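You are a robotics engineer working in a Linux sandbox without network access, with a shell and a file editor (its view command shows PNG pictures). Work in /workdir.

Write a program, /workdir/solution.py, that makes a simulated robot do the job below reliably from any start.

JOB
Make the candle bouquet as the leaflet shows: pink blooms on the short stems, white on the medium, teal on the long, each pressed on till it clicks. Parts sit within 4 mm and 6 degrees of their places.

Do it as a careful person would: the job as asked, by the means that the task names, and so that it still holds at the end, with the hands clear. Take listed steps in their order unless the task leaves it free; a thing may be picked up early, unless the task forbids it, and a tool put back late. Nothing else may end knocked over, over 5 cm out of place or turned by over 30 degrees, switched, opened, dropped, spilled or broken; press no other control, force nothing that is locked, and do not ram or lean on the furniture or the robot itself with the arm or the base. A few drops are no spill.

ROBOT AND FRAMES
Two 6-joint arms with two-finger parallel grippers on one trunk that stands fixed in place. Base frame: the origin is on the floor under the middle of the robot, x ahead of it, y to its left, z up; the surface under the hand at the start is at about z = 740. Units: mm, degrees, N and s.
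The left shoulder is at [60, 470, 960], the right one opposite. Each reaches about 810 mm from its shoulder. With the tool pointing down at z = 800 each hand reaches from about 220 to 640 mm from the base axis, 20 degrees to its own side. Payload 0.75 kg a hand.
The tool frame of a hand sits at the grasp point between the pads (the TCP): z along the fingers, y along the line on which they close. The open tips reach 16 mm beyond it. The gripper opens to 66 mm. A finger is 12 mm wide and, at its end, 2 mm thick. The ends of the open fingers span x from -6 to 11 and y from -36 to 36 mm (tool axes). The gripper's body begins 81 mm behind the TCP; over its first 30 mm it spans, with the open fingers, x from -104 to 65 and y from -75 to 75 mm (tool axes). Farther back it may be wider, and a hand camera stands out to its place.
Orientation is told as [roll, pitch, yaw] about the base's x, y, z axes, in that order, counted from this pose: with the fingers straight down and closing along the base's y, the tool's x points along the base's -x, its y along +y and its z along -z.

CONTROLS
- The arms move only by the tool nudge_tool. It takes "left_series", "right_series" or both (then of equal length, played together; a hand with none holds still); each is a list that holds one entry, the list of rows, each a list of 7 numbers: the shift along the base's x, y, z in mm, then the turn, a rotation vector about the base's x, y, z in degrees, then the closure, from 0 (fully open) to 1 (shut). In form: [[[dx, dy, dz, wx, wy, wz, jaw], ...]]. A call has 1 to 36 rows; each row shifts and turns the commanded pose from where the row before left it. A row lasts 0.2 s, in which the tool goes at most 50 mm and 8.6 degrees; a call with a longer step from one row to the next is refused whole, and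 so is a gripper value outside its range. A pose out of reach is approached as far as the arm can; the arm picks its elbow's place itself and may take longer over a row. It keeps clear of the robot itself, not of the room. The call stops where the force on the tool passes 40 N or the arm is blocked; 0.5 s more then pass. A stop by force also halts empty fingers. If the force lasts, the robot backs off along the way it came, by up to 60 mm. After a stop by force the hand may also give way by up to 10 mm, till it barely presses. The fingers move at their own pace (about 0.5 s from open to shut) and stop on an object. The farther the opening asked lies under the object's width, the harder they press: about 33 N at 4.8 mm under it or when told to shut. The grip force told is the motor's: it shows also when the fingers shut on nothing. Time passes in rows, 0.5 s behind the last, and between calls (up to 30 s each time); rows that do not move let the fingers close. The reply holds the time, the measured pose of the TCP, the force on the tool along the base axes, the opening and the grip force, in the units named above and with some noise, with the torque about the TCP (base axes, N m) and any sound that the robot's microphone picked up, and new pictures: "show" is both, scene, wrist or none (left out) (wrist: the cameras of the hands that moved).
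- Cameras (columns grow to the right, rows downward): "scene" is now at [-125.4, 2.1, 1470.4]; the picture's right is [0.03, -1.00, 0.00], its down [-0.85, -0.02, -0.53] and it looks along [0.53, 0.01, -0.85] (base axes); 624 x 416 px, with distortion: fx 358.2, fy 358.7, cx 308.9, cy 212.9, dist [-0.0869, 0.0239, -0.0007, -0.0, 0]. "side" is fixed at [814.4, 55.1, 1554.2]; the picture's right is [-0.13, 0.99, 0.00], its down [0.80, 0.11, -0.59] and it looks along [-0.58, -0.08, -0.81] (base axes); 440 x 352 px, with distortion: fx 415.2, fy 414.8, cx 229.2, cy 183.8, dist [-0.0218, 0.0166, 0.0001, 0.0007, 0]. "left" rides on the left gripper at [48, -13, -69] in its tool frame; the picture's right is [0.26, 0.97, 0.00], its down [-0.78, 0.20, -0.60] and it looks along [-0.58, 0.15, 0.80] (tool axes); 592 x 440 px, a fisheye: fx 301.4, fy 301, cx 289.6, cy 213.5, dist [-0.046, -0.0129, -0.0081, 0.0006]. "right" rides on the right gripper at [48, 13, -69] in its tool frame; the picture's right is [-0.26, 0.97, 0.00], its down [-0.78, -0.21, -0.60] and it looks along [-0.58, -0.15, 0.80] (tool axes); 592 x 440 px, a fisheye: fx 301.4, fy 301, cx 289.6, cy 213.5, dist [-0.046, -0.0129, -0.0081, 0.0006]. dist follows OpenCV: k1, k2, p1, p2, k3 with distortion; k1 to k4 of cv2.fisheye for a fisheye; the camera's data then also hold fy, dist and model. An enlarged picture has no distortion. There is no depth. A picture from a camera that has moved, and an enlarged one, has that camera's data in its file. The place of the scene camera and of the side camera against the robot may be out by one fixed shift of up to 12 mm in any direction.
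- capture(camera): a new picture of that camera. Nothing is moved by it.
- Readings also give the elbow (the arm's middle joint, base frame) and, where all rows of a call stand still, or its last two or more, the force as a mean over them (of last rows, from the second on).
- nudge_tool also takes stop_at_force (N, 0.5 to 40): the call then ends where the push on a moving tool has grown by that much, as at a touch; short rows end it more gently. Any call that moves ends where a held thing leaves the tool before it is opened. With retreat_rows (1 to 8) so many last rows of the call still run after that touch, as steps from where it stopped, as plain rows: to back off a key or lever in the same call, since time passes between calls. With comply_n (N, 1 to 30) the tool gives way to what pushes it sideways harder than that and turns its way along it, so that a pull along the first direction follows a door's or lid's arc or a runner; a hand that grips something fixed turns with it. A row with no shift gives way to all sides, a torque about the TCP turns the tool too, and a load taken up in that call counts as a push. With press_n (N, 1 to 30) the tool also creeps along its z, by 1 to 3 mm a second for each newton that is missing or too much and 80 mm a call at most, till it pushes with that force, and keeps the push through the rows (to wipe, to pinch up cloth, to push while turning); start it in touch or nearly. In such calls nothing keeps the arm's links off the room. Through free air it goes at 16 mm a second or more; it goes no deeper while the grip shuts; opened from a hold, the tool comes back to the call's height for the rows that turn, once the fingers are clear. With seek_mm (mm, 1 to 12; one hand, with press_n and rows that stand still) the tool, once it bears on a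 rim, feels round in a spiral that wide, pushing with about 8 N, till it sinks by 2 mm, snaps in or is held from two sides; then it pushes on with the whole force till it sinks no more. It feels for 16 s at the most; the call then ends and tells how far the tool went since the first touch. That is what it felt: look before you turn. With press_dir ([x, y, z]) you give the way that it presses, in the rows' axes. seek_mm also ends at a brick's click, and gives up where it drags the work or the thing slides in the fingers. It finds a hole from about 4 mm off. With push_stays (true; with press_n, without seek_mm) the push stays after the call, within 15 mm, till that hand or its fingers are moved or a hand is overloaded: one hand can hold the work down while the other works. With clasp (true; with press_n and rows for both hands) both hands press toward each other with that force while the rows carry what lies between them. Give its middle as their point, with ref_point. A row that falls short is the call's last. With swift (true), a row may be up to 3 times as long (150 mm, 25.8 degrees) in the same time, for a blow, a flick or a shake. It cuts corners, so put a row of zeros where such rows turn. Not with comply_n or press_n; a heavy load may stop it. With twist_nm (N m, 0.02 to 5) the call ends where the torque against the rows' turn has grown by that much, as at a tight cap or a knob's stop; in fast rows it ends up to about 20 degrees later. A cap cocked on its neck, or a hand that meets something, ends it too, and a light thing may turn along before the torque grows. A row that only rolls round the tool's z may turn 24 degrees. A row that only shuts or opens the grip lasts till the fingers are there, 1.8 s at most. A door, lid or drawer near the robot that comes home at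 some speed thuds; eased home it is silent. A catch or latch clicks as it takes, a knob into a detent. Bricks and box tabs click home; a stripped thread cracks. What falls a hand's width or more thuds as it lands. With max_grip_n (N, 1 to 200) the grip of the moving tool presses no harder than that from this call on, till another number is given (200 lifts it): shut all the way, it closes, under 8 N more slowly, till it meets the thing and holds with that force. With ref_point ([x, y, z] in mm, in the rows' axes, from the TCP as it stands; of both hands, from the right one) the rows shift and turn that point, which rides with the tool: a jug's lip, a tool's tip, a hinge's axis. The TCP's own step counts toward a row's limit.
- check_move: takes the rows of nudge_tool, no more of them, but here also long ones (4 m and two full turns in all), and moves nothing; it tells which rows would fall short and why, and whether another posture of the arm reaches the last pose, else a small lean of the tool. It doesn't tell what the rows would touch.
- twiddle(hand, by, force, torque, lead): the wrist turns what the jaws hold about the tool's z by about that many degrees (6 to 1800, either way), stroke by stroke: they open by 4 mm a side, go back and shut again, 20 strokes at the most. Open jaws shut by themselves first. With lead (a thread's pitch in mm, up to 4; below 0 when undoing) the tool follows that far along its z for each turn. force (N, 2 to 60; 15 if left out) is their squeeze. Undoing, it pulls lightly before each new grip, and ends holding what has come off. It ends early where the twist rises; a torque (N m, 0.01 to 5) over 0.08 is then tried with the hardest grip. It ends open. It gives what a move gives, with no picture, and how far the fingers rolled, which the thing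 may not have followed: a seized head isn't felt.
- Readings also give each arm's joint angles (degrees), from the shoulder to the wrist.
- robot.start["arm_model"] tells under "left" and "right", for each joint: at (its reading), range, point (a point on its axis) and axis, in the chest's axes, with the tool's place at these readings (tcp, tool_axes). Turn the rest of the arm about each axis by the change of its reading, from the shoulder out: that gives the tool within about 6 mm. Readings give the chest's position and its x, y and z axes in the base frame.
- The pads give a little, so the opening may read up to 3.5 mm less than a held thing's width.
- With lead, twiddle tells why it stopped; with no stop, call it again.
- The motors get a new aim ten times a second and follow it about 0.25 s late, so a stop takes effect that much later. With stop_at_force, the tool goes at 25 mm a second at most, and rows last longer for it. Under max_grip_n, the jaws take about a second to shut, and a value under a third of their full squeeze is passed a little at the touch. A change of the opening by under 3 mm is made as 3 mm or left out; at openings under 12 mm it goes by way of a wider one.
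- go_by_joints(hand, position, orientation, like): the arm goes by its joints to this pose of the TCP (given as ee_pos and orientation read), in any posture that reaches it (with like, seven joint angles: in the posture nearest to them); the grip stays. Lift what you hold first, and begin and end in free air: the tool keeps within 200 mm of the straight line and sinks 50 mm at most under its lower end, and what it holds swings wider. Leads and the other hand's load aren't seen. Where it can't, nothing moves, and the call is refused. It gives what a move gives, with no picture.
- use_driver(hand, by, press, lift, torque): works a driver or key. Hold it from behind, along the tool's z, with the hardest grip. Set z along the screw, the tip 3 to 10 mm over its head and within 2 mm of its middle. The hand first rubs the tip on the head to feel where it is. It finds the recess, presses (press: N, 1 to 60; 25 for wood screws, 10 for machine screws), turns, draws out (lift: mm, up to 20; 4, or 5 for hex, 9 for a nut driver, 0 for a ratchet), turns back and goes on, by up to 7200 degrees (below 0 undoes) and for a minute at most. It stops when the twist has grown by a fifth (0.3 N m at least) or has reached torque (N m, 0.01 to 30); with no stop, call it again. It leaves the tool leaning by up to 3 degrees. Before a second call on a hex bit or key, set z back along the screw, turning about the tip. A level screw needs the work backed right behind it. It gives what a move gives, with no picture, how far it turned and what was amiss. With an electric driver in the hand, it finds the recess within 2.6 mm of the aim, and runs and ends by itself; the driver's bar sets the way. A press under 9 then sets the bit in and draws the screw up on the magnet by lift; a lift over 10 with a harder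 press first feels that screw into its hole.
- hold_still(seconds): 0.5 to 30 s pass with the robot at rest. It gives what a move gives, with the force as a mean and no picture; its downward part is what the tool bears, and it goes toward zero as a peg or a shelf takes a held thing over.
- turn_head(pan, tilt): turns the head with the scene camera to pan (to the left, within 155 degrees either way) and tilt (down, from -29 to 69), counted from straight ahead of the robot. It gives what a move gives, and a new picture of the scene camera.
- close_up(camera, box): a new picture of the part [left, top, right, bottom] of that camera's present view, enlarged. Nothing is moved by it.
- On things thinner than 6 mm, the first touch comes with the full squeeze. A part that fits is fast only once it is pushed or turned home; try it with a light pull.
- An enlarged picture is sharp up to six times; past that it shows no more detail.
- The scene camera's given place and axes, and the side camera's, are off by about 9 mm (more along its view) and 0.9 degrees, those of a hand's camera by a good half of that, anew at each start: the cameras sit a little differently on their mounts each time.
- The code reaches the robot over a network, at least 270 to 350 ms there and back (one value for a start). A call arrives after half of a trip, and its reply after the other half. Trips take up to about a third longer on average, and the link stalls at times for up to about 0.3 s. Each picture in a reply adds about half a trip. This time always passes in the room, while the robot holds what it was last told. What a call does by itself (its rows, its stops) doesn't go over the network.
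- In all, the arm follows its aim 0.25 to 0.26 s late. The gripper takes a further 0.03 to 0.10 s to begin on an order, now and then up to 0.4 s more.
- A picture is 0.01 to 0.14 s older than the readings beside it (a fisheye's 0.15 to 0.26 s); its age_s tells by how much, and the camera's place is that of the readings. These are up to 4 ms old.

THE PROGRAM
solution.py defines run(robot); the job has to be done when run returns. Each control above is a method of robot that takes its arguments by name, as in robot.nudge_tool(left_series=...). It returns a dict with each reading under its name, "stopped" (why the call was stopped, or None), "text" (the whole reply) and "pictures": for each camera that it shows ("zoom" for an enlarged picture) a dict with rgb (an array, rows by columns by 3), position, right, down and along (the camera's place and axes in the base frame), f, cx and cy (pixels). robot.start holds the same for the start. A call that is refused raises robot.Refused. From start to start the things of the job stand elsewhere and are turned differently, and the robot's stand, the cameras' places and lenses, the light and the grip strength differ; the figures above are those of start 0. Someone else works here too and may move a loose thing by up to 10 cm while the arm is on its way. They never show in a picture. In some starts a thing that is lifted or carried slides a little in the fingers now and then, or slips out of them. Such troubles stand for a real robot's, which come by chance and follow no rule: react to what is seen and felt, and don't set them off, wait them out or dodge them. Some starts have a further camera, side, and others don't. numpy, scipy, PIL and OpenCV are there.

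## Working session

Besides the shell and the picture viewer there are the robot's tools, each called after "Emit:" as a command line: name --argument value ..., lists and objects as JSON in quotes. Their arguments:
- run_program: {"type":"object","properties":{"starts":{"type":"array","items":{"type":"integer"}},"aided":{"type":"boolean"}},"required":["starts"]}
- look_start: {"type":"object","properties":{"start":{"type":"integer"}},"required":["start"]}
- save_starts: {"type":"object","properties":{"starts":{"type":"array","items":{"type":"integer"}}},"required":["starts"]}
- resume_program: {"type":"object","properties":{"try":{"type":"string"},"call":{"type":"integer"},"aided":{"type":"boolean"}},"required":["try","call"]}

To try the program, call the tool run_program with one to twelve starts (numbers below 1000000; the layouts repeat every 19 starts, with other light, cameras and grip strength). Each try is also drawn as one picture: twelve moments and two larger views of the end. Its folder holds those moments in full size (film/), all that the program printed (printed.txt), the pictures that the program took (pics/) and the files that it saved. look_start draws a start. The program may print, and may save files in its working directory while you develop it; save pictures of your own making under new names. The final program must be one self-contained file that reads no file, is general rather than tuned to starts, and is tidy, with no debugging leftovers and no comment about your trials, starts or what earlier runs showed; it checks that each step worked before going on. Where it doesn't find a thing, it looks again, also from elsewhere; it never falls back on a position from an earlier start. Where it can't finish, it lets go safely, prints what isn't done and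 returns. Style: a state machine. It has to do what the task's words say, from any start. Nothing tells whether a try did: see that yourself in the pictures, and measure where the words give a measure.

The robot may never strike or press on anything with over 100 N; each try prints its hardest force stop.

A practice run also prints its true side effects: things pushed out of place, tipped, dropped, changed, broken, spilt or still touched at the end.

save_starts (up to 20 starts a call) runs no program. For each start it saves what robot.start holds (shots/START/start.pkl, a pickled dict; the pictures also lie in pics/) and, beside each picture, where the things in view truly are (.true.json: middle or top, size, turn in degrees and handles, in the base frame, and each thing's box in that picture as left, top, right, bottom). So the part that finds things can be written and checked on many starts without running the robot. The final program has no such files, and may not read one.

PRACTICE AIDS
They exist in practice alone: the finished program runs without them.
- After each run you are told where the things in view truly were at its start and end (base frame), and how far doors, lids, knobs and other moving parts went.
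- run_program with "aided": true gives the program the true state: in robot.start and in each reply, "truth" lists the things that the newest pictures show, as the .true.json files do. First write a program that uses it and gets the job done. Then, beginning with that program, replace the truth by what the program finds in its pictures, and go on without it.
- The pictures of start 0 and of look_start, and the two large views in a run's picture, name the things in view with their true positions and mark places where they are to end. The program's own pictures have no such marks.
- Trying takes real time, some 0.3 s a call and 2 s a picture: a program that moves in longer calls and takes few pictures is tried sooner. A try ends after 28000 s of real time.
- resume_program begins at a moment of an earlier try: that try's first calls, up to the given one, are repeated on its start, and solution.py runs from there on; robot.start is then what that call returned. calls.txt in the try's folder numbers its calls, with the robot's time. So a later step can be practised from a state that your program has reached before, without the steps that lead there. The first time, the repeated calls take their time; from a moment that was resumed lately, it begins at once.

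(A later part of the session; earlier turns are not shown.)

```bash
cd /workdir && cat src/h_job.py | head -290
```

```text
# ---------------------------------------------------------------- the job

PARK = {hand: inverse(hand, Pose([300, 400 * SIDE[hand], 1050], attitude(-20 * SIDE[hand], 0))) for hand in HANDS}
PRESS_FORCES = np.arange(4.0, 45.0, 3.0)
HARDEST_PRESS = 34.0
MOST_TROUBLES, MOST_SETBACKS = 24, 9


class State(enum.Enum):
    PREPARE = enum.auto()
    SURVEY = enum.auto()
    SEARCH = enum.auto()
    PLAN = enum.auto()
    FETCH = enum.auto()
    PLANT = enum.auto()
    CROWN = enum.auto()
    SET_DOWN = enum.auto()
    PUT_BACK = enum.auto()
    INSPECT = enum.auto()
    RECOVER = enum.auto()
    GIVE_UP = enum.auto()
    DONE = enum.auto()


class Job:
    """The state machine: each state is the method of its name and returns the next state."""

    def __init__(self, robot):
        self.robot, self.head, self.table = robot, Head(robot), Table()
        self.hands = {name: Hand(robot, name) for name in HANDS}
        self.steps, self.move, self.origin, self.grasp = leaflet_steps(DIAGONALS[0]), None, None, None
        self.prepared, self.troubles = False, 0
        self.setbacks, self.attempt, self.posts = 0, None, []
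        self.mishaps = (Trouble, robot.Refused, ValueError)  # a fit to a useless picture ends in ValueError

    def run(self):
        state = State.PREPARE
        while state is not State.DONE:
            try:
                note("==", state.name)  # DBG
                state = getattr(self, state.name.lower())()
            except self.mishaps as trouble:
                print("Trouble:", trouble)
                self.troubles, self.setbacks = self.troubles + 1, self.setbacks + 1
                state = State.RECOVER if self.troubles < MOST_TROUBLES and self.setbacks < MOST_SETBACKS else State.GIVE_UP

    # ---- getting about

    def travel(self, hand, q):
        hand.leave()
        other = self.hands[OTHER[hand.name]]
        solids = self.table.solids() + arm_solids(other.name, other.pose)
        for stop in plan_route(hand.name, hand.q, q, hand.spheres(), solids):
            hand.swing(stop)

    def travel_to(self, hand, tool):
        goal = hand.reading_for(tool)
        self.travel(hand, inverse(hand.name, goal if reaches(hand.name, goal) else tool))

    def park(self):
        for hand in sorted(self.hands.values(), key=lambda hand: hand.part is not None):
            if np.abs(hand.q - PARK[hand.name]).max() > 4:
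                self.travel(hand, PARK[hand.name])

    def carrier(self):
        return next((hand for hand in self.hands.values() if hand.part), None)

    def check_hold(self, hand):
        if not hand.holds():
            raise Trouble(f"the {hand.part} part has left the {hand.name} hand")

    def let_go(self, hand, visit, stations):
        """Opens the fingers and leaves along these stations of the visit."""
        shift = hand.tool.p - visit.tool(2).p
        hand.grip(visit.approach.opening)
        hand.part, hand.exits = None, [Pose(visit.tool(station).p + shift, hand.pose.R) for station in stations[::-1]]
        hand.leave()

    def step_done(self):
        self.table.put(self.move.part, self.move.hole)
        self.setbacks, self.attempt, self.posts, self.table.failed = 0, None, [], []
        return State.SURVEY

    # ---- looking

    def prepare(self):
        """Sets the cameras right: the head's by the planter's level top, the hands' by their fingers, and all to one another."""
        self.park()
        self.head.face(tilt=HEAD_TILT + 5 * np.sin(2 * self.setbacks))
        seen = self.find_planter_again()
        self.head.correct(seen, standing(seen))
        self.table.planter, self.table.rack = standing(seen), None
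        self.head.optics.balance(self.head.view, self.table.planter(PLAIN_TOP))
        self.look_over_table()
        shift = np.mean([self.align(hand) for hand in self.hands.values()], axis=0)
        self.head.correct(Pose(), Pose(shift))
        self.table.planter, self.table.rack, self.table.loose = self.table.planter.shifted(shift), None, {}
        self.prepared, self.setbacks, self.posts = True, 0, []
        return State.SURVEY

    def align(self, hand):
        """Sets a hand's camera right, and gives how far it sees the planter from where the head does."""
        planter = self.table.planter
        hand.grip(0.0)
        hand.empty_width = hand.width
        note("empty", hand.width)  # DBG
        hand.grip(FULL_OPENING)
        self.take_post(hand, planter.p[None], self.table.solids(), [], margin=55.0)
        hand.calibrate()
        view = hand.zoom(around(planter.p, 120, -60, 10))
        seen = fit_planter(view, planter, self.table.free_holes(), 60, 3.0)
        if seen is None or not hand.calibrated:
            raise Trouble(f"the {hand.name} hand's camera doesn't show its fingers and the planter clearly")
        hand.optics.balance(view, seen(PLAIN_TOP))
        offset = (hand.level_by(seen).p - planter.p) * [1, 1, 0]
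        note("offset", hand.name, seen.p - planter.p, offset, rotvec(hand.trim), hand.optics.gains)  # DBG
        self.park()
        return offset

    def take_post(self, hand, targets, solids, other_eyes, margin=30.0):
        """Brings a hand's camera to where it sees the targets; after a setback, to another place than before."""
        tried = [eye for name, eye in self.posts[-4:] if name == hand.name and self.setbacks]
        post = plan_watch(hand.name, solids, targets, other_eyes, tried, margin)
        if post is None:
            raise Trouble(f"the {hand.name} hand finds no place to look from")
        self.posts.append((hand.name, post(-CAMERA_DISTANCE * CAMERA_AXIS[hand.name])))
        self.travel_to(hand, post)

    def find_planter_again(self):
        """The planter as the head sees it: where it was before, else wherever it stands now."""
        table = self.table
        for search in (False, True):
            guess = find_planter(self.head.panorama()) if search else table.planter
            seen = guess and fit_planter(self.head.zoom(around(guess.p, 100, -60, 10)), guess, table.free_holes(), 14, 1.0)
            if seen:
                turn = azimuth_of(seen.R[:, 0]) - azimuth_of((table.planter or seen).R[:, 0])
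                return seen @ Pose(R=rot([0, 0, wrap(turn, 90) - turn]))
        raise Trouble("the planter isn't seen")

    def look_over_table(self):
        table, view = self.table, self.head.panorama()
        table.leaflet = find_leaflet(view) or table.leaflet
        table.rack = table.rack or find_rack(view)
        if table.rack is None:
            raise Trouble("the rack of stems isn't seen")
        table.note_blooms(view)
        survey_truth(self)  # DBG

    def find_stray_stems(self):
        """A stem that is out of the hand and unaccounted for may stand in the rack or in its hole."""
        table = self.table

        def stands(kind, foot):
            lacking = table.spare(kind) - any(hand.part == kind for hand in self.hands.values())
            return lacking > 0 and stem_stands(self.head.zoom(around(foot, 30, 30, STEM_LENGTH[kind])), kind, foot)

        for kind, holes in self.steps[::2]:
            for hole in holes:
                if hole not in table.planted and stands(kind, table.stem_foot(hole)):
                    table.put(kind, hole)
        for slot, kind in enumerate(RACK_ORDER):
            if slot not in table.racked and stands(kind, table.slot(slot)):
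                table.racked[slot] = kind

    def survey(self):
        self.park()
        self.table.planter = standing(self.find_planter_again())
        self.look_over_table()
        self.find_stray_stems()
        return State.PLAN

    def search(self):
        """Looks with the hands at the part of the table that the bouquet hides from the head."""
        table, known = self.table, len(self.table.loose)
        behind = table.planter.p + 110 * unit((table.planter.p - self.head.eye) * [1, 1, 0]) + (DISC_HEIGHT - PLANTER_HEIGHT) * UP
        for hand in sorted(self.hands.values(), key=lambda hand: np.linalg.norm(behind - SHOULDER[hand.name]))[::(-1) ** self.setbacks]:
            hand.grip(FULL_OPENING)
            self.take_post(hand, behind[None], table.solids(), [], margin=45.0)
            table.note_blooms(hand.look())
            self.park()
            table.note_blooms(self.head.panorama())
            if len(table.loose) > known:
                return State.PLAN
        raise Trouble("a part that is needed isn't seen anywhere")

    def inspect(self):
        """Looks whether each bloom that the head can see still sits on its stem."""
        table = self.table
        view = self.head.zoom(around(table.planter.p, 80, 40, 140))
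        for hole in sorted(table.crowned):
            seat, colour = table.seat(hole), BLOOM_FOR[table.planted[hole]]
            likeness = bloom_likeness(view, colour, seat + shifts_across(view, seat, 7, 1.0)).max()
            note("inspect", hole, colour, likeness)  # DBG
            if likeness < 0.1 and not table.hides(seat + DISC_HEIGHT * UP, self.head.eye, 8.0, ("hole", hole)):
                table.crowned.remove(hole)
                raise Trouble(f"a {colour} bloom isn't on its stem")
        print("The bouquet is finished.")
        return State.DONE

    # ---- choosing

    def plan(self):
        table, eye = self.table, self.head.eye
        if self.carrier():
            return self.plan_again()
        if not table.planted:
            self.steps = min(map(leaflet_steps, DIAGONALS), key=lambda steps: plan_cost(plan_steps(table, steps, eye)))
        plan = plan_steps(table, self.steps, eye)
        if not plan:
            return State.INSPECT
        part, move, _ = plan[0]
        if not table.sources(part):
            return State.SEARCH
        self.move = self.needed_shift(plan) or move
        if self.move is None:
            raise Trouble(f"no way is found to bring a {part} part to its place")
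        note("move", self.move.part, self.move.hand, self.move.source, self.move.hole, self.move.pick.tilt, self.move.pick.azimuth, self.move.place.azimuth, self.move.cost)  # DBG
        self.attempt = self.move.pick
        return State.FETCH

    def needed_shift(self, plan):
        """A move that gets a bloom out now from where it would be hard to reach when its turn comes."""
        for part, move, table in plan:
            cost = move.cost if move else NO_WAY
            if part not in STEM_LENGTH and cost > 7:
                for source in [move.source] if move else table.sources(part):
                    shift = plan_shift(self.table, source)
                    if shift and shift.cost + 2 < cost:
                        return shift
        return None

    def plan_again(self):
        """Goes on with the part in the hand; it is put back if it can't get to its place or keeps failing to."""
        move = self.move
        place = move.place if move.hole is None else plan_placing(self.table, move, self.head.eye)
        if place is None or self.setbacks % 4 == 0:
            return State.PUT_BACK
        move.place = place
        return self.placing_state()

    def placing_state(self):
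        self.attempt = self.move.place
        return State.PLANT if self.move.part in STEM_LENGTH else State.SET_DOWN if self.move.hole is None else State.CROWN

    # ---- handling

    def fetch(self):
        move, hand = self.move, self.hands[self.move.hand]
        part, visit, stem = move.part, move.pick, move.part in STEM_LENGTH
        hand.grip(visit.approach.first_opening)
        self.travel_to(hand, visit.tool(0))
        seen = spot_racked_stem(hand, self.table, move.source[1]) if stem else see_bloom(hand, part, visit.approach.foot, 36)
        if seen is None or (not stem and np.linalg.norm((seen.p - visit.approach.foot)[:2]) > 27 + 10 * self.setbacks):
            raise Trouble(f"the {part} part isn't where it was seen")
        for station, enough in ((0, 15.0), (1, 0.0), (2, 2.0), (2, 2.0), (2, 2.5), (2, 4.0)):
            seen = hand.level_by(seen)
            goal = hand.eased(visit.tool(station, seen.p), visit.azimuth, self.table.solids(move.source))
            note("station", station, "seen", seen.p, "planned", visit.approach.foot, "miss", goal.minus(hand.tool), "trim", rotvec(hand.trim))  # DBG
            there = np.linalg.norm(goal.p - hand.tool.p) < enough
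            if station == 2 and there:
                break
            if station == 0 and (there or not reaches(hand.name, hand.reading_for(goal))):
                continue
            if station > 0:
                hand.grip(visit.approach.opening)
                hand.exits = (hand.exits + [hand.pose])[:2]
            hand.go(goal, within=(6.0, 2.5, 1.5)[station], stride=6.0 if station == 2 else 16.0)
            if stem:
                seen = see_stem(hand, part, seen, max(RACK_HEIGHT, STEM_LENGTH[part] - 85))
            else:
                seen = see_bloom(hand, part, seen.p, 8 if station else 12)
            if seen is None:
                raise Trouble(f"the {part} part isn't seen ahead of the fingers")
        else:
            raise Trouble(f"the fingers don't come to rest round the {part} part")
        hand.grip(0.0, STEM_SQUEEZE if stem else BLOOM_SQUEEZE)
        held = hand.tool.inv() @ seen
        hand.part, hand.held = part, held.shifted([0, -held([0, 0, grip_height(part)])[1], 0])
        note("width", hand.width)  # DBG
        if not hand.pinches(1.0 if stem else 35.0):
            self.let_go(hand, visit, (1, 0))
            raise Trouble(f"the fingers don't close on the {part} part")
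        self.origin, self.grasp = hand.pose @ hand.held, hand.pose
        self.table.take(move.source)
        hand.exits = [hand.pose.shifted(height * UP) for height in (visit.approach.stations[3, 1], SLOT_DEPTH + 5)]
        if stem and not self.loosen(hand, visit):
            self.table.racked[move.source[1]] = part
            self.let_go(hand, visit, (1, 0))
            raise Trouble(f"the {part} stem sticks in the rack")
```

```bash
cd /workdir && cat src/h_job.py | tail -n +291; cat dev/dbg.py dev/build.sh
```

```text
        hand.leave()
        self.check_hold(hand)
        return self.placing_state()

    def loosen(self, hand, visit):
        """Whether the held stem comes up in its slot. One that leans toward the hand jams, and is pushed upright first."""
        start = hand.pose
        for lean in (0.0, 0.04, 0.08):
            if lean:
                hand.line(start.shifted(lean * visit.approach.height * heading(visit.azimuth)))
            if hand.tug(16.0):
                return True
            note("jam", lean, hand.pose.minus(start), hand.force)  # DBG
        return False

    def plant(self):
        move, hand = self.move, self.hands[self.move.hand]
        visit, hole = move.place, move.place.approach.foot
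        entry, depth = visit.approach.stations[0, 1], -visit.approach.stations[2, 1]

        def at(height, drift):
            lean = stem_lean(height)
            tool = Pose(R=attitude(visit.azimuth, visit.tilt + lean))
            return hand.bringing(tool, hole + height * UP - drift, rot(-lean * heading(visit.azimuth + 90)) @ UP)

        self.travel_to(hand, at(entry, 0))
        self.check_hold(hand)
        lookout = Lookout(self, hand)
        for height in [h for h in (70.0, 28.0) if h < entry - 15] + [HOVER] * 7:
            if not lookout.measure() and height == HOVER:
                raise Trouble("the held stem isn't seen from two sides")
            miss = hand.load.p + lookout.drift - hole - height * UP
            note("miss", height, miss, angle_between(hand.load.R[:, 2], UP))  # DBG
            if np.linalg.norm(miss[:2]) < 1.3 and abs(miss[2]) < 3 and angle_between(hand.load.R[:, 2], UP) < 1.5:
                break
            hand.exits = [hand.reading_for(at(entry, lookout.drift))]
            hand.go(at(height, lookout.drift), within=2.5 if height > HOVER else 1.0, stride=10.0)
        if np.linalg.norm(miss[:2]) > 2.5:
            raise Trouble("the stem doesn't come to rest over its hole")
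        hand.exits.append(hand.pose)
        for height in (-10.0, -depth):
            for _ in range(3):
                hand.line(hand.reading_for(at(height, lookout.drift)), 3.0)
                miss = hand.load.p + lookout.drift - hole - height * UP
                note("sink", height, miss, hand.force)  # DBG
                if miss[2] < 3:
                    break
            if miss[2] > 5 or (height > -depth and not lookout.sees_entered()):
                raise Trouble("the stem doesn't go into its hole")
        self.let_go(hand, visit, (3, 4))
        height = lookout.standing_height()
        note("standing", height)  # DBG
        if height is None or height > 3:
            raise Trouble("the stem isn't seen standing on the bottom of its hole")
        return self.step_done()

    def crown(self):
        move, table, hand = self.move, self.table, self.hands[self.move.hand]
        visit, kind = move.place, table.planted[move.hole]
        seat_height = STEM_LENGTH[kind] - PEG_LENGTH
        stem = None
        for back in visit.tilt - 30 + np.array([0, 18, -18]):
            self.travel_to(hand, visit.tool(0, visit.approach.foot - back * heading(visit.azimuth)))
            self.check_hold(hand)
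            stem = spot_planted_stem(hand, kind, Pose(table.stem_foot(move.hole)))
            if stem:
                break
        if not see_held_bloom(hand):
            raise Trouble("the bloom isn't seen well between the fingers")
        hand.exits = [hand.pose]
        for gap, enough in ((26, 0.0), (14, 1.2), (14, 1.2), (14, 1.2), (14, 1.5), (14, 2.0), (14, 2.5)):
            if stem is None:
                raise Trouble("the stem's top isn't seen")
            stem = hand.level_by(stem)
            goal = hand.bringing(visit.tool(1), stem([0, 0, seat_height]) + (PEG_LENGTH + gap) * UP)
            miss = goal.minus(hand.tool)
            note("miss", gap, miss, "trim", rotvec(hand.trim))  # DBG
            if np.linalg.norm(miss[:2]) < enough and abs(miss[2]) < 3 and np.linalg.norm(miss[3:]) < 2:
                break
            hand.go(goal, within=1.2, stride=10.0)
            stem = see_stem(hand, kind, stem, seat_height - 45)
        else:
            raise Trouble("the bloom doesn't come to rest over its stem")
        hand.exits.append(hand.pose)
        seat = stem([0, 0, seat_height])
        aim = hand.reading_for(hand.bringing(visit.tool(1), seat))
        hand_truth(self, hand, "above")  # DBG
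        self.press(hand, aim)
        self.let_go(hand, visit, (3, 4))
        seen = see_bloom(hand, move.part, seat, 10)
        note("seated", seen and seen.p - seat)  # DBG
        if seen is None:
            raise Trouble("the bloom isn't seen on its stem")
        return self.step_done()

    def press(self, hand, aim):
        """Presses the held bloom home, harder and harder, till it clicks. Too high or too low, it has missed the peg."""
        hand.sounds = ""
        hand.line(aim.shifted(2 * UP), 3.0)
        note("engaged", hand.pose.minus(aim), hand.force)  # DBG
        for force in PRESS_FORCES:
            height = hand.pose.p[2] - aim.p[2]
            missed = not -7 < height < (9 if force < 8 else 6)
            if hand.heard_click() or missed or np.linalg.norm(hand.force) > HARDEST_PRESS:
                break
            hand.push(aim, force)
            note("press", force, hand.pose.minus(aim), hand.force, hand.sounds)  # DBG
        hand.relax()
        if not hand.heard_click():
            raise Trouble("the bloom doesn't click home")

    def set_down(self):
        hand, visit = self.hands[self.move.hand], self.move.place
        self.travel_to(hand, visit.tool(0))
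        self.check_hold(hand)
        hand.exits = [hand.pose]
        hand.go(hand.bringing(visit.tool(1), visit.approach.foot * [1, 1, 0] + (self.origin.p[2] + 14) * UP))
        self.lower_onto_table(hand)
        self.let_go(hand, visit, (3, 4))
        return State.SURVEY

    def lower_onto_table(self, hand):
        """Goes down in small steps till the hand no longer follows."""
        lag, start = 0.0, hand.pose
        for _ in range(16):
            goal = Pose([*start.p[:2], hand.pose.p[2] - 3], start.R)
            hand.line(goal)
            lag = 0.6 * lag + max(hand.pose.p[2] - goal.p[2], 0)
            note("lower", hand.pose.p, lag, hand.force)  # DBG
            if lag > 4.5:
                break

    def put_back(self):
        """Returns the part in the hand to where it was taken from; the next survey tells whether it stands there."""
        hand, visit = self.carrier(), self.move.pick
        stem = hand.part in STEM_LENGTH
        if not stem:
            see_held_bloom(hand)
        home, lift = self.origin @ hand.held.inv(), visit.approach.stations[3, 1] * UP
        if not (reaches(hand.name, home) and reaches(hand.name, home.shifted(lift))):
            home = self.grasp.shifted(max(self.origin.p[2] - self.grasp(hand.held.p)[2], 0) * UP)
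        self.travel(hand, inverse(hand.name, home.shifted(lift)))
        hand.exits = [hand.pose]
        for height in SLOT_DEPTH + np.array([10, 3, -3, -14]) if stem else (10, 1):
            hand.settle(home.shifted(height * UP), 1.0, 3.0)
            note("back", height, hand.pose.minus(home.shifted(height * UP)), hand.force, hand.width)  # DBG
        self.let_go(hand, visit, (1, 0))
        return State.SURVEY

    # ---- trouble

    def recover(self):
        """Backs out, takes note of a part that is lost, and makes the way that failed less likely to be chosen again."""
        for hand in self.hands.values():
            hand.play([np.zeros(6)])
            if hand.part and not hand.holds():
                hand.part = None
            hand.leave()
        if self.attempt:
            self.table.failed.append((self.move.hand, self.attempt))
            self.attempt = None
        return State.SURVEY if self.prepared else State.PREPARE

    def give_up(self):
        for action in (self.recover, self.put_back, self.put_back, self.park):
            try:
                if action != self.put_back or self.carrier():
                    action()
            except self.mishaps as trouble:
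                print("Trouble:", trouble)
        left = [part for part, holes in self.steps for hole in holes if not self.table.has(part, hole)]
        print("Not done:", ", ".join(part + (" stem" if part in STEM_LENGTH else " bloom") for part in left) or "the last check")
        return State.DONE


class Lookout:
    """Watches a held stem over the planter with the other hand's camera and the head's, each judged against the planter."""

    def __init__(self, job, holder):
        self.job, self.holder, self.watcher = job, holder, job.hands[OTHER[holder.name]]
        self.table, self.hole, self.kind = job.table, job.move.place.approach.foot, holder.part
        self.drift, self.found, self.planters = np.zeros(3), False, {}
        self.shown = min(STEM_GRIP[self.kind] - 16, 75)
        visit = job.move.place
        solids = self.table.solids() + [solid for station in (0, 2, 4) for solid in arm_solids(holder.name, visit.tool(station))]
        self.watcher.grip(FULL_OPENING)
        job.take_post(self.watcher, self.hole + np.outer([8, 20, 35, 50], UP), solids, [job.head.eye])

    def views(self, low, high):
        """Pictures of the planter and of the room between two heights over the hole, all in the table's frame."""
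        planter, views = self.table.planter, []
        points = np.vstack([around(planter.p, 85, -45, 0), around(self.hole, 25, low, high)])
        for camera, reach, tilt in ((self.job.head, 8, 0.3), (self.watcher, 45, 3.0)):
            known = self.planters.get(camera)
            view = camera.zoom(points if known is None else (known @ planter.inv())(points))
            seen = fit_planter(view, known or planter, self.table.free_holes(), 0 if known else reach, 0.3 if known else tilt)
            if seen is None:
                raise Trouble("the planter isn't where it was seen")
            self.planters[camera] = seen
            views.append(view.within(seen @ planter.inv()))
        return views

    def fit(self, views, held, shifts, spread):
        """The stem's fit near this place in the hand; None unless both cameras show it, as one alone leaves its distance open."""
        guess = (self.holder.tool @ held).shifted(self.drift)
        guess, _ = best_shift(views, stem_outlines(STEM_LENGTH[self.kind], high=42, spacing=3.0), [guess], shifts, gap=2.5)
        fit = fit_stem(views, self.kind, guess, spread, 0, self.shown, [4, 3, 2, 1.5, 1, 1])
        return fit if fit.share > 0.35 and np.trace(fit.covariance[:2, :2]) < 0.5 else None

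    def search(self, views):
        """Finds the stem, which may have slid down or swung between the fingers."""
        fits = {}
        for swing in (0, -9, 9, -18, 18, -28, 28):
            held = Pose(R=rot([0, swing, 0])) @ self.holder.held
            fit = self.fit(views, held, shift_grid(34, 2.0, np.arange(-32, 21, 4)), [6, 6, 6, 4, 4, 1])
            if fit:
                fits[fit] = held
                if fit.share > 0.8:
                    break
        if not fits:
            return None
        fit = best_of(list(fits))
        self.holder.held = fits[fit]
        return fit

    def measure(self):
        """Whether the stem is seen. Then drift leads from the holder's idea of its place to the table's frame."""
        holder = self.holder
        height = holder.load.p[2] + self.drift[2] - self.hole[2]
        views = self.views(height - (10 if self.found else 25), height + 75)
        fit = self.found and self.fit(views, holder.held, shift_grid(6, 1.0, (-4, -2, 0, 2, 4)), [3, 3, 3, 1.5, 1.5, 1])
        fit = fit or self.search(views)
        self.found = fit is not None
        if self.found:
            holder.retrim(turn_onto(holder.load.R[:, 2], fit.pose.R[:, 2]))
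            self.drift = fit.pose.p - holder.load.p
            note("drift", self.drift, "share", fit.share, "trim", rotvec(holder.trim))  # DBG
            stem_truth(self.job, self.kind, fit.pose)  # DBG
        return self.found

    def sees_entered(self):
        """Whether the held stem's shaft runs down into the hole."""
        guess = self.holder.load.shifted(self.drift)
        sunk = self.hole[2] - guess.p[2]
        fit = fit_stem(self.views(0, 60), self.kind, guess, [2, 2, 0.5, 2, 2, 1], sunk + 2, self.shown)
        return fit.share > 0.3 and np.linalg.norm(fit.pose([0, 0, sunk])[:2] - self.hole[:2]) < 2.2

    def standing_height(self):
        """How far the stem that was let go stands above the bottom of its hole; None if it isn't there."""
        length, guess = STEM_LENGTH[self.kind], Pose(self.hole - HOLE_DEPTH * UP)
        views = self.views(0, length)
        found, _ = best_shift(views, stem_outlines(length, length - 30), [guess], shift_grid(4, 1.0, np.arange(-2, 32)), gap=1.5)
        fit = fit_stem(views, self.kind, found, [2, 2, 2, 1.5, 1.5, 1], HOLE_DEPTH + 2)
        return fit.pose.p[2] - guess.p[2] if fit.share > 0.3 else None


def standing(planter):
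    """The planter's pose put level on the table."""
    return Pose([*planter.p[:2], TABLE_Z + PLANTER_HEIGHT], rot([0, 0, azimuth_of(planter.R[:, 0])]))


def run(robot):
    Job(robot).run()


import pickle, os, time, traceback, builtins, sys
np.set_printoptions(precision=2, suppress=True, linewidth=220)
SKETCH_DIR = None
class Tap:
    """records replies (without pixels) and remembers the truth"""
    calls, truth, start, t = 0, [], None, 0
    def __init__(self, robot):
        self.robot, self.log, self.start, self.Refused = robot, [], robot.start, robot.Refused
        self.keep('start', {}, robot.start)
    def keep(self, name, kw, r):
        if 'truth' in r and r['truth']: Tap.truth = r['truth']
        Tap.t = r.get('time_s', Tap.t)
        self.log.append((name, kw, dict(r, pictures={c: {k: v for k, v in p.items() if k != 'rgb'} for c, p in r.get('pictures', {}).items()})))
        if r.get('stopped') or r.get('heard'): note('   reply', name, r.get('stopped'), r.get('heard'))
    def __getattr__(self, name):
        def call(**kw):
            Tap.calls += 1
            try: r = getattr(self.robot, name)(**kw)
            except self.Refused as e:
                self.log.append((name, kw, str(e))); raise
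            self.keep(name, kw, r); return r
        return call
def note(*a):
    print(f'[{Tap.calls} {Tap.t:.0f}s]', *[round(float(x), 2) if isinstance(x, (float, np.floating)) else x for x in a], file=sys.stdout if SKETCH_DIR else NOTES_FILE(), flush=True)
def NOTES_FILE(f=[]):
    if not f: f.append(open('notes.txt', 'w'))
    return f[0]
def print(*a, **k):
    builtins.print(*a, **k)
    if 'file' not in k and not SKETCH_DIR: note(*a)
def sketch(tag, views, pose, outlines_from):
    if SKETCH_DIR:
        for i, v in enumerate(views): cv2.imwrite(f'{SKETCH_DIR}/{Tap.calls:03d}_{tag}{i}.png', draw(v, pose, outlines_from))
def things(word): return [t for t in Tap.truth if t['name'].startswith(word)]
def nearest(word, p):
    return min(things(word), key=lambda t: np.linalg.norm(np.array(t['centre']) - p), default=None)
def survey_truth(job):
    tb = job.table
    note('survey planter', tb.planter.p[:2], round(azimuth_of(tb.planter.R[:, 0]), 1), 'rack', tb.rack.p[:2], round(azimuth_of(tb.rack.R[:, 0])), 'leaflet', tb.leaflet and (tb.leaflet.p[:2], round(azimuth_of(tb.leaflet.R[:, 0]))),
         [(c[0], *f[:2].astype(int).tolist()) for c, f in tb.loose.values()])
    if Tap.truth:
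        Tap.world = job.robot.capture(camera='scene')
        out = []
        for w, p in [('planter', tb.planter.p)] + [(k, tb.slot(i) + 60 * UP) for i, k in tb.racked.items()][-1:] + list(tb.loose.values()):
            t = nearest(w, p); out.append((w[:2], t and np.round(p[:2] - t['centre'][:2]).astype(int).tolist()))
        note('   errors', out)
def stem_truth(job, kind, pose):
    c = pose([0, 0, STEM_LENGTH[kind] / 2]); t, b = nearest(kind, c), nearest('planter', c)
    if t and b: note('   stem error', (c - job.table.planter.p) - (np.array(t['centre']) - b['centre'] - 30 * UP), 'tilt', angle_between(pose.R[:, 2], UP), t['tilt'])
def hand_truth(job, hand, tag):
    if Tap.truth:
        t = nearest(hand.part, hand.load.p); s = nearest(job.table.planted[job.move.hole], hand.load.p)
        if t and s: note('   truth', tag, np.array(t['centre']) - s['centre'], 'tilts', t['tilt'], s['tilt'], 'world err', hand.load([0, 0, 13]) - t['centre'])
_run = run
def run(robot):
    tap = Tap(robot); t0 = time.process_time()
    try: _run(tap)
    except Exception: traceback.print_exc(); print(traceback.format_exc())
    finally:
        print('cpu', round(time.process_time() - t0), 'calls', Tap.calls, 'time', Tap.t)
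        if not SKETCH_DIR: pickle.dump(tap.log, open('log.pkl', 'wb'))
#!/bin/bash
cd /workdir
if [ "$1" = final ]; then cat src/*.py | grep -v '# DBG$' > solution.py; else cat src/*.py dev/dbg.py $1 > solution.py; fi
python3 -c "compile(open('solution.py').read(),'s','exec')"
```

```bash
cd /workdir && dev/build.sh && python3 dev/lint.py; wc -l solution.py
```

```text
unused import os
unused def prepare 1474
unused def survey 1553
unused def inspect 1574
unused def fetch 1635
unused def plant 1693
unused def crown 1734
unused def set_down 1789
unused def give_up 1841
unused attr world 1984
undefined draw 1975
2003 lines; longest 230 over140 7
2003 solution.py
```

Emit:
run_program --starts '[79,38,1003,1015,1019,1011,47]' --aided true

```text
start 79: the program ran to its end; ended at 890 s after 487 calls; force stops 0; side effects: none; picture: runs/040_start79/film.png
truly, at the start (base frame, mm): planter block middle [452.0, 28.0, 770.0], turned -105.0 degrees; short stem middle [310.0, 160.0, 792.0], turned -90.0 degrees; short stem middle [355.0, 160.0, 792.0], turned -90.0 degrees; medium stem middle [399.0, 160.0, 807.0], turned -90.0 degrees; medium stem middle [446.0, 161.0, 807.0], turned -90.0 degrees; long stem middle [492.0, 159.0, 822.0], turned -90.0 degrees; pink bloom candle middle [468.0, -281.0, 753.0], turned 62.0 degrees; pink bloom candle middle [376.0, -94.0, 753.0], turned -115.0 degrees; white bloom candle middle [370.0, -170.0, 753.0], turned 168.0 degrees; white bloom candle middle [263.0, -257.0, 753.0], turned 96.0 degrees; teal bloom candle middle [281.0, -114.0, 753.0], turned -128.0 degrees; bouquet leaflet middle [709.0, -76.0, 873.0], turned -71.0 degrees
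truly, at the end (base frame, mm): planter block middle [452.0, 28.0, 770.0], turned -105.0 degrees; short stem middle [407.0, 2.0, 807.0], turned -70.0 degrees; short stem middle [496.0, 53.0, 807.0], turned -57.0 degrees; medium stem middle [426.0, 71.0, 822.0], turned -84.0 degrees; medium stem middle [478.0, -17.0, 822.0], turned -120.0 degrees; long stem middle [451.0, 30.0, 837.0], turned -130.0 degrees; pink bloom candle middle [406.0, 2.0, 858.0], turned 122.0 degrees; pink bloom candle middle [497.0, 52.0, 858.0], turned -131.0 degrees; white bloom candle middle [426.0, 69.0, 888.0], turned -150.0 degrees; white bloom candle middle [479.0, -18.0, 888.0], turned 46.0 degrees; teal bloom candle middle [451.0, 32.0, 918.0], turned -89.0 degrees
Trouble: the stem doesn't go into its hole
The bouquet is finished.
cpu 74 calls 487 time 886.2

start 38: the program ran to its end; ended at 797 s after 452 calls; force stops 0; side effects: none; picture: runs/040_start38/film.png
truly, at the start (base frame, mm): planter block middle [455.0, 44.0, 770.0], turned 79.0 degrees; short stem middle [310.0, 210.0, 792.0], turned -90.0 degrees; short stem middle [355.0, 210.0, 792.0], turned -90.0 degrees; medium stem middle [399.0, 210.0, 807.0], turned -90.0 degrees; medium stem middle [446.0, 211.0, 807.0], turned -90.0 degrees; long stem middle [492.0, 209.0, 822.0], turned -90.0 degrees; pink bloom candle middle [309.0, -139.0, 753.0], turned 49.0 degrees; pink bloom candle middle [421.0, -117.0, 753.0], turned -10.0 degrees; white bloom candle middle [251.0, 25.0, 753.0], turned 3.0 degrees; white bloom candle middle [506.0, -233.0, 753.0], turned -73.0 degrees; teal bloom candle middle [316.0, -26.0, 753.0], turned 175.0 degrees; bouquet leaflet middle [665.0, -27.0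, 873.0], turned -91.0 degrees
truly, at the end (base frame, mm): planter block middle [455.0, 44.0, 770.0], turned 79.0 degrees; short stem middle [412.0, 16.0, 807.0], turned -97.0 degrees; short stem middle [497.0, 73.0, 807.0], turned -83.0 degrees; medium stem middle [427.0, 88.0, 822.0], turned -89.0 degrees; medium stem middle [482.0, 1.0, 822.0], turned -104.0 degrees; long stem middle [454.0, 46.0, 837.0], turned -91.0 degrees; pink bloom candle middle [495.0, 74.0, 858.0], turned 81.0 degrees; pink bloom candle middle [412.0, 14.0, 858.0], turned 34.0 degrees; white bloom candle middle [481.0, 0.0, 888.0], turned -63.0 degrees; white bloom candle middle [427.0, 90.0, 888.0], turned -10.0 degrees; teal bloom candle middle [454.0, 48.0, 918.0], turned 133.0 degrees
The bouquet is finished.
cpu 69 calls 452 time 793.2

start 1003: the program ran to its end; ended at 805 s after 469 calls; force stops 0; side effects: none; picture: runs/040_start1003/film.png
truly, at the start (base frame, mm): planter block middle [548.0, -65.0, 770.0], turned -24.0 degrees; short stem middle [410.0, 110.0, 792.0], turned -90.0 degrees; short stem middle [455.0, 110.0, 792.0], turned -90.0 degrees; medium stem middle [499.0, 110.0, 807.0], turned -90.0 degrees; medium stem middle [546.0, 111.0, 807.0], turned -90.0 degrees; long stem middle [592.0, 109.0, 822.0], turned -90.0 degrees; pink bloom candle middle [370.0, -10.0, 753.0], turned 130.0 degrees; pink bloom candle middle [624.0, -223.0, 753.0], turned 173.0 degrees; white bloom candle middle [419.0, -126.0, 753.0], turned 102.0 degrees; white bloom candle middle [422.0, -251.0, 753.0], turned 105.0 degrees; teal bloom candle middle [508.0, -285.0, 753.0], turned -136.0 degrees
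truly, at the end (base frame, mm): planter block middle [548.0, -65.0, 770.0], turned -24.0 degrees; short stem middle [596.0, -47.0, 807.0], turned -74.0 degrees; short stem middle [501.0, -84.0, 807.0], turned -44.0 degrees; medium stem middle [567.0, -114.0, 822.0], turned -107.0 degrees; medium stem middle [529.0, -17.0, 822.0], turned -83.0 degrees; long stem middle [547.0, -66.0, 837.0], turned -91.0 degrees; pink bloom candle middle [596.0, -45.0, 858.0], turned 157.0 degrees; pink bloom candle middle [500.0, -85.0, 858.0], turned -158.0 degrees; white bloom candle middle [567.0, -116.0, 888.0], turned 128.0 degrees; white bloom candle middle [528.0, -17.0, 888.0], turned 147.0 degrees; teal bloom candle middle [545.0, -68.0, 918.0], turned -83.0 degrees
The bouquet is finished.
cpu 62 calls 469 time 801.0

start 1015: the program ran to its end; ended at 839 s after 459 calls; force stops 0; side effects: none; picture: runs/040_start1015/film.png
truly, at the start (base frame, mm): planter block middle [422.0, 13.0, 770.0], turned 94.0 degrees; short stem middle [310.0, 260.0, 792.0], turned -90.0 degrees; short stem middle [355.0, 260.0, 792.0], turned -90.0 degrees; medium stem middle [399.0, 260.0, 807.0], turned -90.0 degrees; medium stem middle [446.0, 261.0, 807.0], turned -90.0 degrees; long stem middle [492.0, 259.0, 822.0], turned -90.0 degrees; pink bloom candle middle [313.0, 182.0, 753.0], turned -96.0 degrees; pink bloom candle middle [327.0, -132.0, 753.0], turned -139.0 degrees; white bloom candle middle [448.0, 149.0, 753.0], turned 145.0 degrees; white bloom candle middle [410.0, -223.0, 753.0], turned 92.0 degrees; teal bloom candle middle [288.0, 31.0, 753.0], turned 47.0 degrees
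truly, at the end (base frame, mm): planter block middle [422.0, 13.0, 770.0], turned 94.0 degrees; short stem middle [455.0, 51.0, 807.0], turned -96.0 degrees; short stem middle [388.0, -26.0, 807.0], turned -105.0 degrees; medium stem middle [382.0, 47.0, 822.0], turned -111.0 degrees; medium stem middle [459.0, -21.0, 822.0], turned -98.0 degrees; long stem middle [421.0, 14.0, 837.0], turned -81.0 degrees; pink bloom candle middle [455.0, 51.0, 858.0], turned -162.0 degrees; pink bloom candle middle [388.0, -26.0, 858.0], turned -144.0 degrees; white bloom candle middle [381.0, 49.0, 888.0], turned 82.0 degrees; white bloom candle middle [458.0, -23.0, 888.0], turned 119.0 degrees; teal bloom candle middle [421.0, 17.0, 918.0], turned -19.0 degrees; silicone plug middle [500.0, -613.0, 753.0], turned -90.0 degrees
Trouble: the teal part isn't seen ahead of the fingers
The bouquet is finished.
cpu 67 calls 459 time 835.2

start 1019: the program ran to its end; ended at 867 s after 479 calls; force stops 0; side effects: none; picture: runs/040_start1019/film.png
truly, at the start (base frame, mm): planter block middle [403.0, 30.0, 770.0], turned -88.0 degrees; short stem middle [310.0, 260.0, 792.0], turned -90.0 degrees; short stem middle [355.0, 260.0, 792.0], turned -90.0 degrees; medium stem middle [399.0, 260.0, 807.0], turned -90.0 degrees; medium stem middle [446.0, 261.0, 807.0], turned -90.0 degrees; long stem middle [492.0, 259.0, 822.0], turned -90.0 degrees; pink bloom candle middle [284.0, -44.0, 753.0], turned -3.0 degrees; pink bloom candle middle [396.0, -155.0, 753.0], turned -100.0 degrees; white bloom candle middle [388.0, 163.0, 753.0], turned -133.0 degrees; white bloom candle middle [315.0, -117.0, 753.0], turned 177.0 degrees; teal bloom candle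 middle [513.0, -110.0, 753.0], turned 156.0 degrees; bouquet leaflet middle [685.0, 130.0, 873.0], turned -85.0 degrees
truly, at the end (base frame, mm): planter block middle [403.0, 30.0, 770.0], turned -88.0 degrees; short stem middle [366.0, 64.0, 807.0], turned -109.0 degrees; short stem middle [439.0, -5.0, 807.0], turned -108.0 degrees; medium stem middle [436.0, 69.0, 822.0], turned -103.0 degrees; medium stem middle [367.0, -6.0, 822.0], turned -100.0 degrees; long stem middle [402.0, 31.0, 837.0], turned -87.0 degrees; pink bloom candle middle [367.0, 63.0, 858.0], turned -39.0 degrees; pink bloom candle middle [438.0, -5.0, 858.0], turned -50.0 degrees; white bloom candle middle [435.0, 70.0, 888.0], turned 173.0 degrees; white bloom candle middle [366.0, -5.0, 888.0], turned 171.0 degrees; teal bloom candle middle [400.0, 33.0, 918.0], turned 144.0 degrees; silicone plug middle [500.0, -613.0, 753.0], turned -90.0 degrees
Trouble: the left arm's move ended early: out of reach
The bouquet is finished.
cpu 73 calls 479 time 862.6

start 1011: the program ran to its end; ended at 833 s after 470 calls; force stops 0; side effects: none; picture: runs/040_start1011/film.png
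truly, at the start (base frame, mm): planter block middle [401.0, 23.0, 770.0], turned -176.0 degrees; short stem middle [410.0, 110.0, 792.0], turned -90.0 degrees; short stem middle [455.0, 110.0, 792.0], turned -90.0 degrees; medium stem middle [499.0, 110.0, 807.0], turned -90.0 degrees; medium stem middle [546.0, 111.0, 807.0], turned -90.0 degrees; long stem middle [592.0, 109.0, 822.0], turned -90.0 degrees; pink bloom candle middle [340.0, -376.0, 753.0], turned 100.0 degrees; pink bloom candle middle [538.0, -159.0, 753.0], turned -121.0 degrees; white bloom candle middle [459.0, -225.0, 753.0], turned -50.0 degrees; white bloom candle middle [574.0, 25.0, 753.0], turned -61.0 degrees; teal bloom candle middle [348.0, -238.0, 753.0], turned -147.0 degrees
truly, at the end (base frame, mm): planter block middle [400.0, 23.0, 770.0], turned -176.0 degrees; short stem middle [367.0, -16.0, 807.0], turned -95.0 degrees; short stem middle [434.0, 63.0, 807.0], turned -6.0 degrees; medium stem middle [361.0, 57.0, 822.0], turned -104.0 degrees; medium stem middle [439.0, -9.0, 822.0], turned -120.0 degrees; long stem middle [399.0, 22.0, 837.0], turned -100.0 degrees; pink bloom candle middle [366.0, -17.0, 858.0], turned 152.0 degrees; pink bloom candle middle [435.0, 64.0, 858.0], turned -68.0 degrees; white bloom candle middle [360.0, 59.0, 888.0], turned 3.0 degrees; white bloom candle middle [440.0, -7.0, 888.0], turned -98.0 degrees; teal bloom candle middle [398.0, 21.0, 918.0], turned -100.0 degrees
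The bouquet is finished.
cpu 70 calls 470 time 828.9

start 47: the program ran to its end; ended at 790 s after 446 calls; force stops 0; side effects: none; picture: runs/040_start47/film.png
truly, at the start (base frame, mm): planter block middle [403.0, -5.0, 770.0], turned -7.0 degrees; short stem middle [360.0, 160.0, 792.0], turned -90.0 degrees; short stem middle [405.0, 160.0, 792.0], turned -90.0 degrees; medium stem middle [449.0, 160.0, 807.0], turned -90.0 degrees; medium stem middle [495.0, 161.0, 807.0], turned -90.0 degrees; long stem middle [542.0, 159.0, 822.0], turned -90.0 degrees; pink bloom candle middle [325.0, -294.0, 753.0], turned -165.0 degrees; pink bloom candle middle [423.0, -210.0, 753.0], turned -55.0 degrees; white bloom candle middle [558.0, -89.0, 753.0], turned 80.0 degrees; white bloom candle middle [568.0, -181.0, 753.0], turned 89.0 degrees; teal bloom candle middle [435.0, -303.0, 753.0], turned 113.0 degrees
truly, at the end (base frame, mm): planter block middle [402.0, -4.0, 770.0], turned -6.0 degrees; short stem middle [362.0, -37.0, 807.0], turned -98.0 degrees; short stem middle [442.0, 27.0, 807.0], turned -88.0 degrees; medium stem middle [370.0, 34.0, 822.0], turned -99.0 degrees; medium stem middle [433.0, -44.0, 822.0], turned -108.0 degrees; long stem middle [402.0, -6.0, 837.0], turned -93.0 degrees; pink bloom candle middle [440.0, 27.0, 858.0], turned 179.0 degrees; pink bloom candle middle [361.0, -38.0, 858.0], turned 24.0 degrees; white bloom candle middle [370.0, 33.0, 888.0], turned 87.0 degrees; white bloom candle middle [431.0, -43.0, 888.0], turned 139.0 degrees; teal bloom candle middle [402.0, -7.0, 918.0], turned 163.0 degrees
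The bouquet is finished.
cpu 69 calls 446 time 786.2
```

```bash
cd /workdir; for f in dev/leans.py dev/leans3.py dev/leans4.py dev/final.py dev/an2.py dev/replay.py; do echo "### $f"; cat $f; done; ls runs | sed 's/_start.*//' | uniq -c | tr '\n' ' '; ls runs/040_start79; ls runs/040_start79/pics | tail -8
```

```text
### dev/leans.py
import sys,glob,pickle,numpy as np
rows={}
for d in sorted(glob.glob('/workdir/runs/0[123]*_start*')):
    try: log=pickle.load(open(d+'/log.pkl','rb'))
    except Exception: continue
    if not isinstance(log,list) or len(log)<380: continue
    T=[r['truth'] for n,k,r in log if isinstance(r,dict) and r.get('truth')]
    if not T: continue
    T=max(T[-4:],key=len)
    b=[t for t in T if t['name'].startswith('planter')][0]; c=np.array(b['centre'][:2]); a=np.radians(b['yaw']); R=np.array([[np.cos(a),-np.sin(a)],[np.sin(a),np.cos(a)]])
    H=np.array([[0,0],[36,36],[-36,36],[-36,-36],[36,-36]])
    for t in T:
        if ('stem' in t['name'] or 'bloom' in t['name']) and t['centre'][2]>800:
            p=(np.array(t['centre'][:2])-c)@R; e=p-H; k=np.linalg.norm(e,axis=1).argmin()
            if np.linalg.norm(e[k])<10: rows.setdefault(t['name'],[]).append([*e[k],t['tilt'],k])
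for n,v in rows.items():
    v=np.array(v); r=np.hypot(v[:,0],v[:,1]); ang=np.degrees(np.arctan2(v[:,1],v[:,0]))
    print(n,len(v),'r mean %.2f sd %.2f med %.2f max %.2f'%(r.mean(),r.std(),np.median(r),r.max()),'tilts',np.bincount(v[:,2].astype(int)))
    if 'bloom' in n:
        print('   ',np.histogram(r,np.arange(0,5.1,.5))[0], 'angle mod 90', np.histogram(ang%90,np.arange(0,91,15))[0])
        print('    r by angle',[round(r[(ang%90>=a)&(ang%90<a+15)].mean(),2) for a in range(0,90,15) if ((ang%90>=a)&(ang%90<a+15)).any()])
print()
for n,v in rows.items():
    v=np.array(v); r=np.hypot(v[:,0],v[:,1])
    for t in (1,2):
        s=v[:,2]==t
        print(n,'tilt',t,s.sum(),'mean r %.2f +- %.2f'%(np.sqrt(max((r[s]**2).mean()-2*0.43**2,0)),r[s].std()/np.sqrt(s.sum())), np.round(np.sort(r[s]),1) if s.sum()<10 else '')
### dev/leans3.py
import sys,glob,re,numpy as np
rows={}
for d in sorted(glob.glob('/workdir/runs/02[12]_start*')+glob.glob('/workdir/runs/015_start*')):
    L=open(d+'/notes.txt').read().splitlines(); kind=None
    for i,l in enumerate(L):
        if '] move ' in l: kind=l.split()[3]
        if '] standing' in l and 'stem [' in L[i-1]:
            v=np.array(re.search(r'stem \[([^\]]*)\]',L[i-1])[1].split(),float)
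            rows.setdefault(kind,[]).append(np.hypot(v[3],v[4]))
for k,v in rows.items(): print(k,len(v),np.round(np.sort(v),1))
### dev/leans4.py
import sys,glob,pickle,numpy as np
d=sys.argv[1]
log=pickle.load(open(d+'/log.pkl','rb')); last={}
for i,(n,k,r) in enumerate(log):
    if not isinstance(r,dict) or not r.get('truth') or 'time_s' not in r: continue
    for t in r['truth']:
        if 'stem' in t['name'] and t['foot_top_z'][0]>758 and t['foot_top_z'][0]<762 or 'bloom' in t['name'] and round(t['centre'][2]) in (858,888,918):
            key=(t['name'],round(t['centre'][0]/30),round(t['centre'][1]/30)); v=(tuple(t['centre']),t['yaw'],t['tilt'])
            if last.get(key,[(0,)])[-1][1:]!=v: last.setdefault(key,[]).append((round(r['time_s']),*v))
for k,v in last.items():
    if 'bloom' in k[0]: print(k[0],' '.join(f"{a}s:({c[0]:.0f},{c[1]:.0f})y{y:.0f}t{t}" for a,c,y,t in v))
### dev/final.py
import sys,glob,pickle,numpy as np
def report(T):
    b=[t for t in T if t['name'].startswith('planter')][0]; c=np.array(b['centre'][:2]); a=np.radians(b['yaw']); R=np.array([[np.cos(a),-np.sin(a)],[np.sin(a),np.cos(a)]])
    H=c+np.array([[0,0],[36,36],[-36,36],[-36,-36],[36,-36]])@R.T; out=[]
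    for t in T:
        if 'stem' in t['name'] or 'bloom' in t['name']:
            d=np.array(t['centre'][:2])-H; d=d[np.linalg.norm(d,axis=1).argmin()]
            out.append(f"{t['name'][:2]} ({d[0]:.1f},{d[1]:.1f}) z{t['centre'][2]:.0f} t{t.get('tilt','')}")
    return ' | '.join(out)
if __name__=='__main__':
  for d in sorted(glob.glob(f'/workdir/runs/{sys.argv[1]}_start*')):
    log=pickle.load(open(d+'/log.pkl','rb')); T=[r['truth'] for n,k,r in log if isinstance(r,dict) and r.get('truth')]
    print(d.split('/')[-1],report(max(T[-4:],key=len)))
### dev/an2.py
import sys, json, glob, pickle, os
sys.path.insert(0,'/workdir/dev')
for _f in sorted(glob.glob('/workdir/src/*.py')): exec(compile(open(_f).read(),_f,'exec'))
from montage import montage
np.set_printoptions(precision=2, suppress=True, linewidth=200)
def load(f):
    p=json.load(open(f[:-4]+'.json')); p['rgb']=cv2.imread(f)[:,:,::-1].copy()
    for k in ('position','right','down','along'): p[k]=np.array(p[k])
    return p
def draw(view,pose,outlines_from,scale=1,reach=1.0,im=None,gamma=0.7):
    if im is None:
        im=(255*(np.ascontiguousarray(view.picture['rgb'][:,:,::-1])/255.)**gamma).astype(np.uint8)
        im=cv2.resize(im,None,fx=scale,fy=scale,interpolation=cv2.INTER_CUBIC)
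    for o in outlines_from(pose.inv()(view.cam.p)):
        if not len(o.points): continue
        e,n,s,f,sh=find_edges(view,pose,o,reach); u=view.project(pose(o.points))
        for a,b,ok in zip(u,e,f):
            if np.abs(a).max()>5000: continue
            good=ok and np.linalg.norm(a-b)<max(1.1,0.25*np.median(s))
            cv2.circle(im,tuple(int(v) for v in np.round((a+.5)*scale-.5)),1,(255,0,255) if good else (0,0,255),-1)
    return im
def rectify(view,pose,xr,zr,k=20):
    # picture of the plane through the thing's axis that faces the camera
    eye=pose.inv()(view.cam.p); a=unit(np.cross(UP,eye))
    X,Z=np.meshgrid(np.arange(xr[0],xr[1],1/k),np.arange(zr[1],zr[0],-1/k))
    im=view.sample(view.rgb,view.project(pose(X[...,None]*a+Z[...,None]*UP)))
    im=np.ascontiguousarray((255*(im/255)**.6).astype(np.uint8)[:,:,::-1])
    for z in range(int(zr[0]),int(zr[1])):
        y=int((zr[1]-z)*k); cv2.line(im,(0,y),(12 if z%5==0 else 5,y),(0,255,255))
        if z%5==0: cv2.putText(im,str(z),(14,y+4),0,.4,(0,255,255))
    for x in range(int(xr[0]),int(xr[1])):
        u=int((x-xr[0])*k); cv2.line(im,(u,0),(u,12 if x%5==0 else 5),(0,255,255))
    return im
### dev/replay.py
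"""replay.py RUNDIR [own]: reruns the program on recorded replies, drawing the fits into /tmp/sk"""
import sys, os, shutil
exec(open('/workdir/dev/an2.py').read())
d = sys.argv[1]
if len(sys.argv) > 2 and sys.argv[2] == 'own': exec(compile(open(d + '/solution.py').read(), 'solution', 'exec'))
else: exec(compile(open('/workdir/dev/dbg.py').read(), 'dbg', 'exec'))
SKETCH_DIR = '/tmp/sk'; shutil.rmtree(SKETCH_DIR, ignore_errors=True); os.makedirs(SKETCH_DIR)
class End(BaseException): pass
class Fake:
    class Refused(Exception): pass
    def __init__(self):
        self.log = pickle.load(open(d + '/log.pkl', 'rb')); self.i = 0; self.nums = sorted({int(os.path.basename(f).split('_')[0]) for f in glob.glob(d + '/pics/*.png')}); self.start = self.reply('start')
    def reply(self, name):
        if name != 'nudge_tool':
            while self.i < len(self.log) and (self.log[self.i][0] == 'nudge_tool' or (self.log[self.i][0] != name and self.log[self.i][1] == dict(camera='scene'))): self.reply(self.log[self.i][0])
        elif self.i < len(self.log) and self.log[self.i][0] != name:
            self.extra += 1
            if self.extra > 40: raise End(f'{self.i} {name}')
            return dict(self.last, heard='')
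        if self.i >= len(self.log) or self.log[self.i][0] != name: raise End(f'{self.i} {name}')
        self.extra = 0; Tap.calls = self.i
        if name == 'nudge_tool' and isinstance(self.log[self.i][2], dict): self.last = self.log[self.i][2]
        r = self.log[self.i][2]
        if isinstance(r, str): self.i += 1; raise self.Refused(r)
        n = self.nums.pop(0) if r['pictures'] else 0
        for c, p in r['pictures'].items(): p['rgb'] = cv2.imread(f'{d}/pics/{n:03d}_{c}.png')[:, :, ::-1].copy()
        self.i += 1; return r
    def __getattr__(self, name):
        def call(**kw):
            if name == 'nudge_tool':
                r = self.reply(name)
                j = self.i
                while j < len(self.log) and self.log[j][0] == 'nudge_tool': j += 1
                return r
            r = self.reply(name)
            for h in JOB[0].hands.values(): Arm.read(h, dict(self.last, heard=''))
            return r
        return call
JOB = []
_init = Job.__init__
def _job_init(self, robot): JOB.append(self); _init(self, robot)
Job.__init__ = _job_init
try: run(Fake())
except End as e: print('diverged at', e)
      1 002       1 003       1 004       1 005       1 006       1 007       1 008       2 009       1 010      12 011       1 012       3 013       3 014      12 015       1 016       1 017       1 018       1 019       1 020       6 021       8 022       1 023       1 024       1 025       1 026       3 027       3 028      12 029      12 030      12 031       4 032      12 033       1 034       1 035       1 036       1 037       3 038       7 040 calls.txt
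film
film.png
log.pkl
notes.txt
pics
printed.txt
solution.py
527_zoom.json
527_zoom.png
528_zoom.json
528_zoom.png
529_scene.json
529_scene.png
530_zoom.json
530_zoom.png
```

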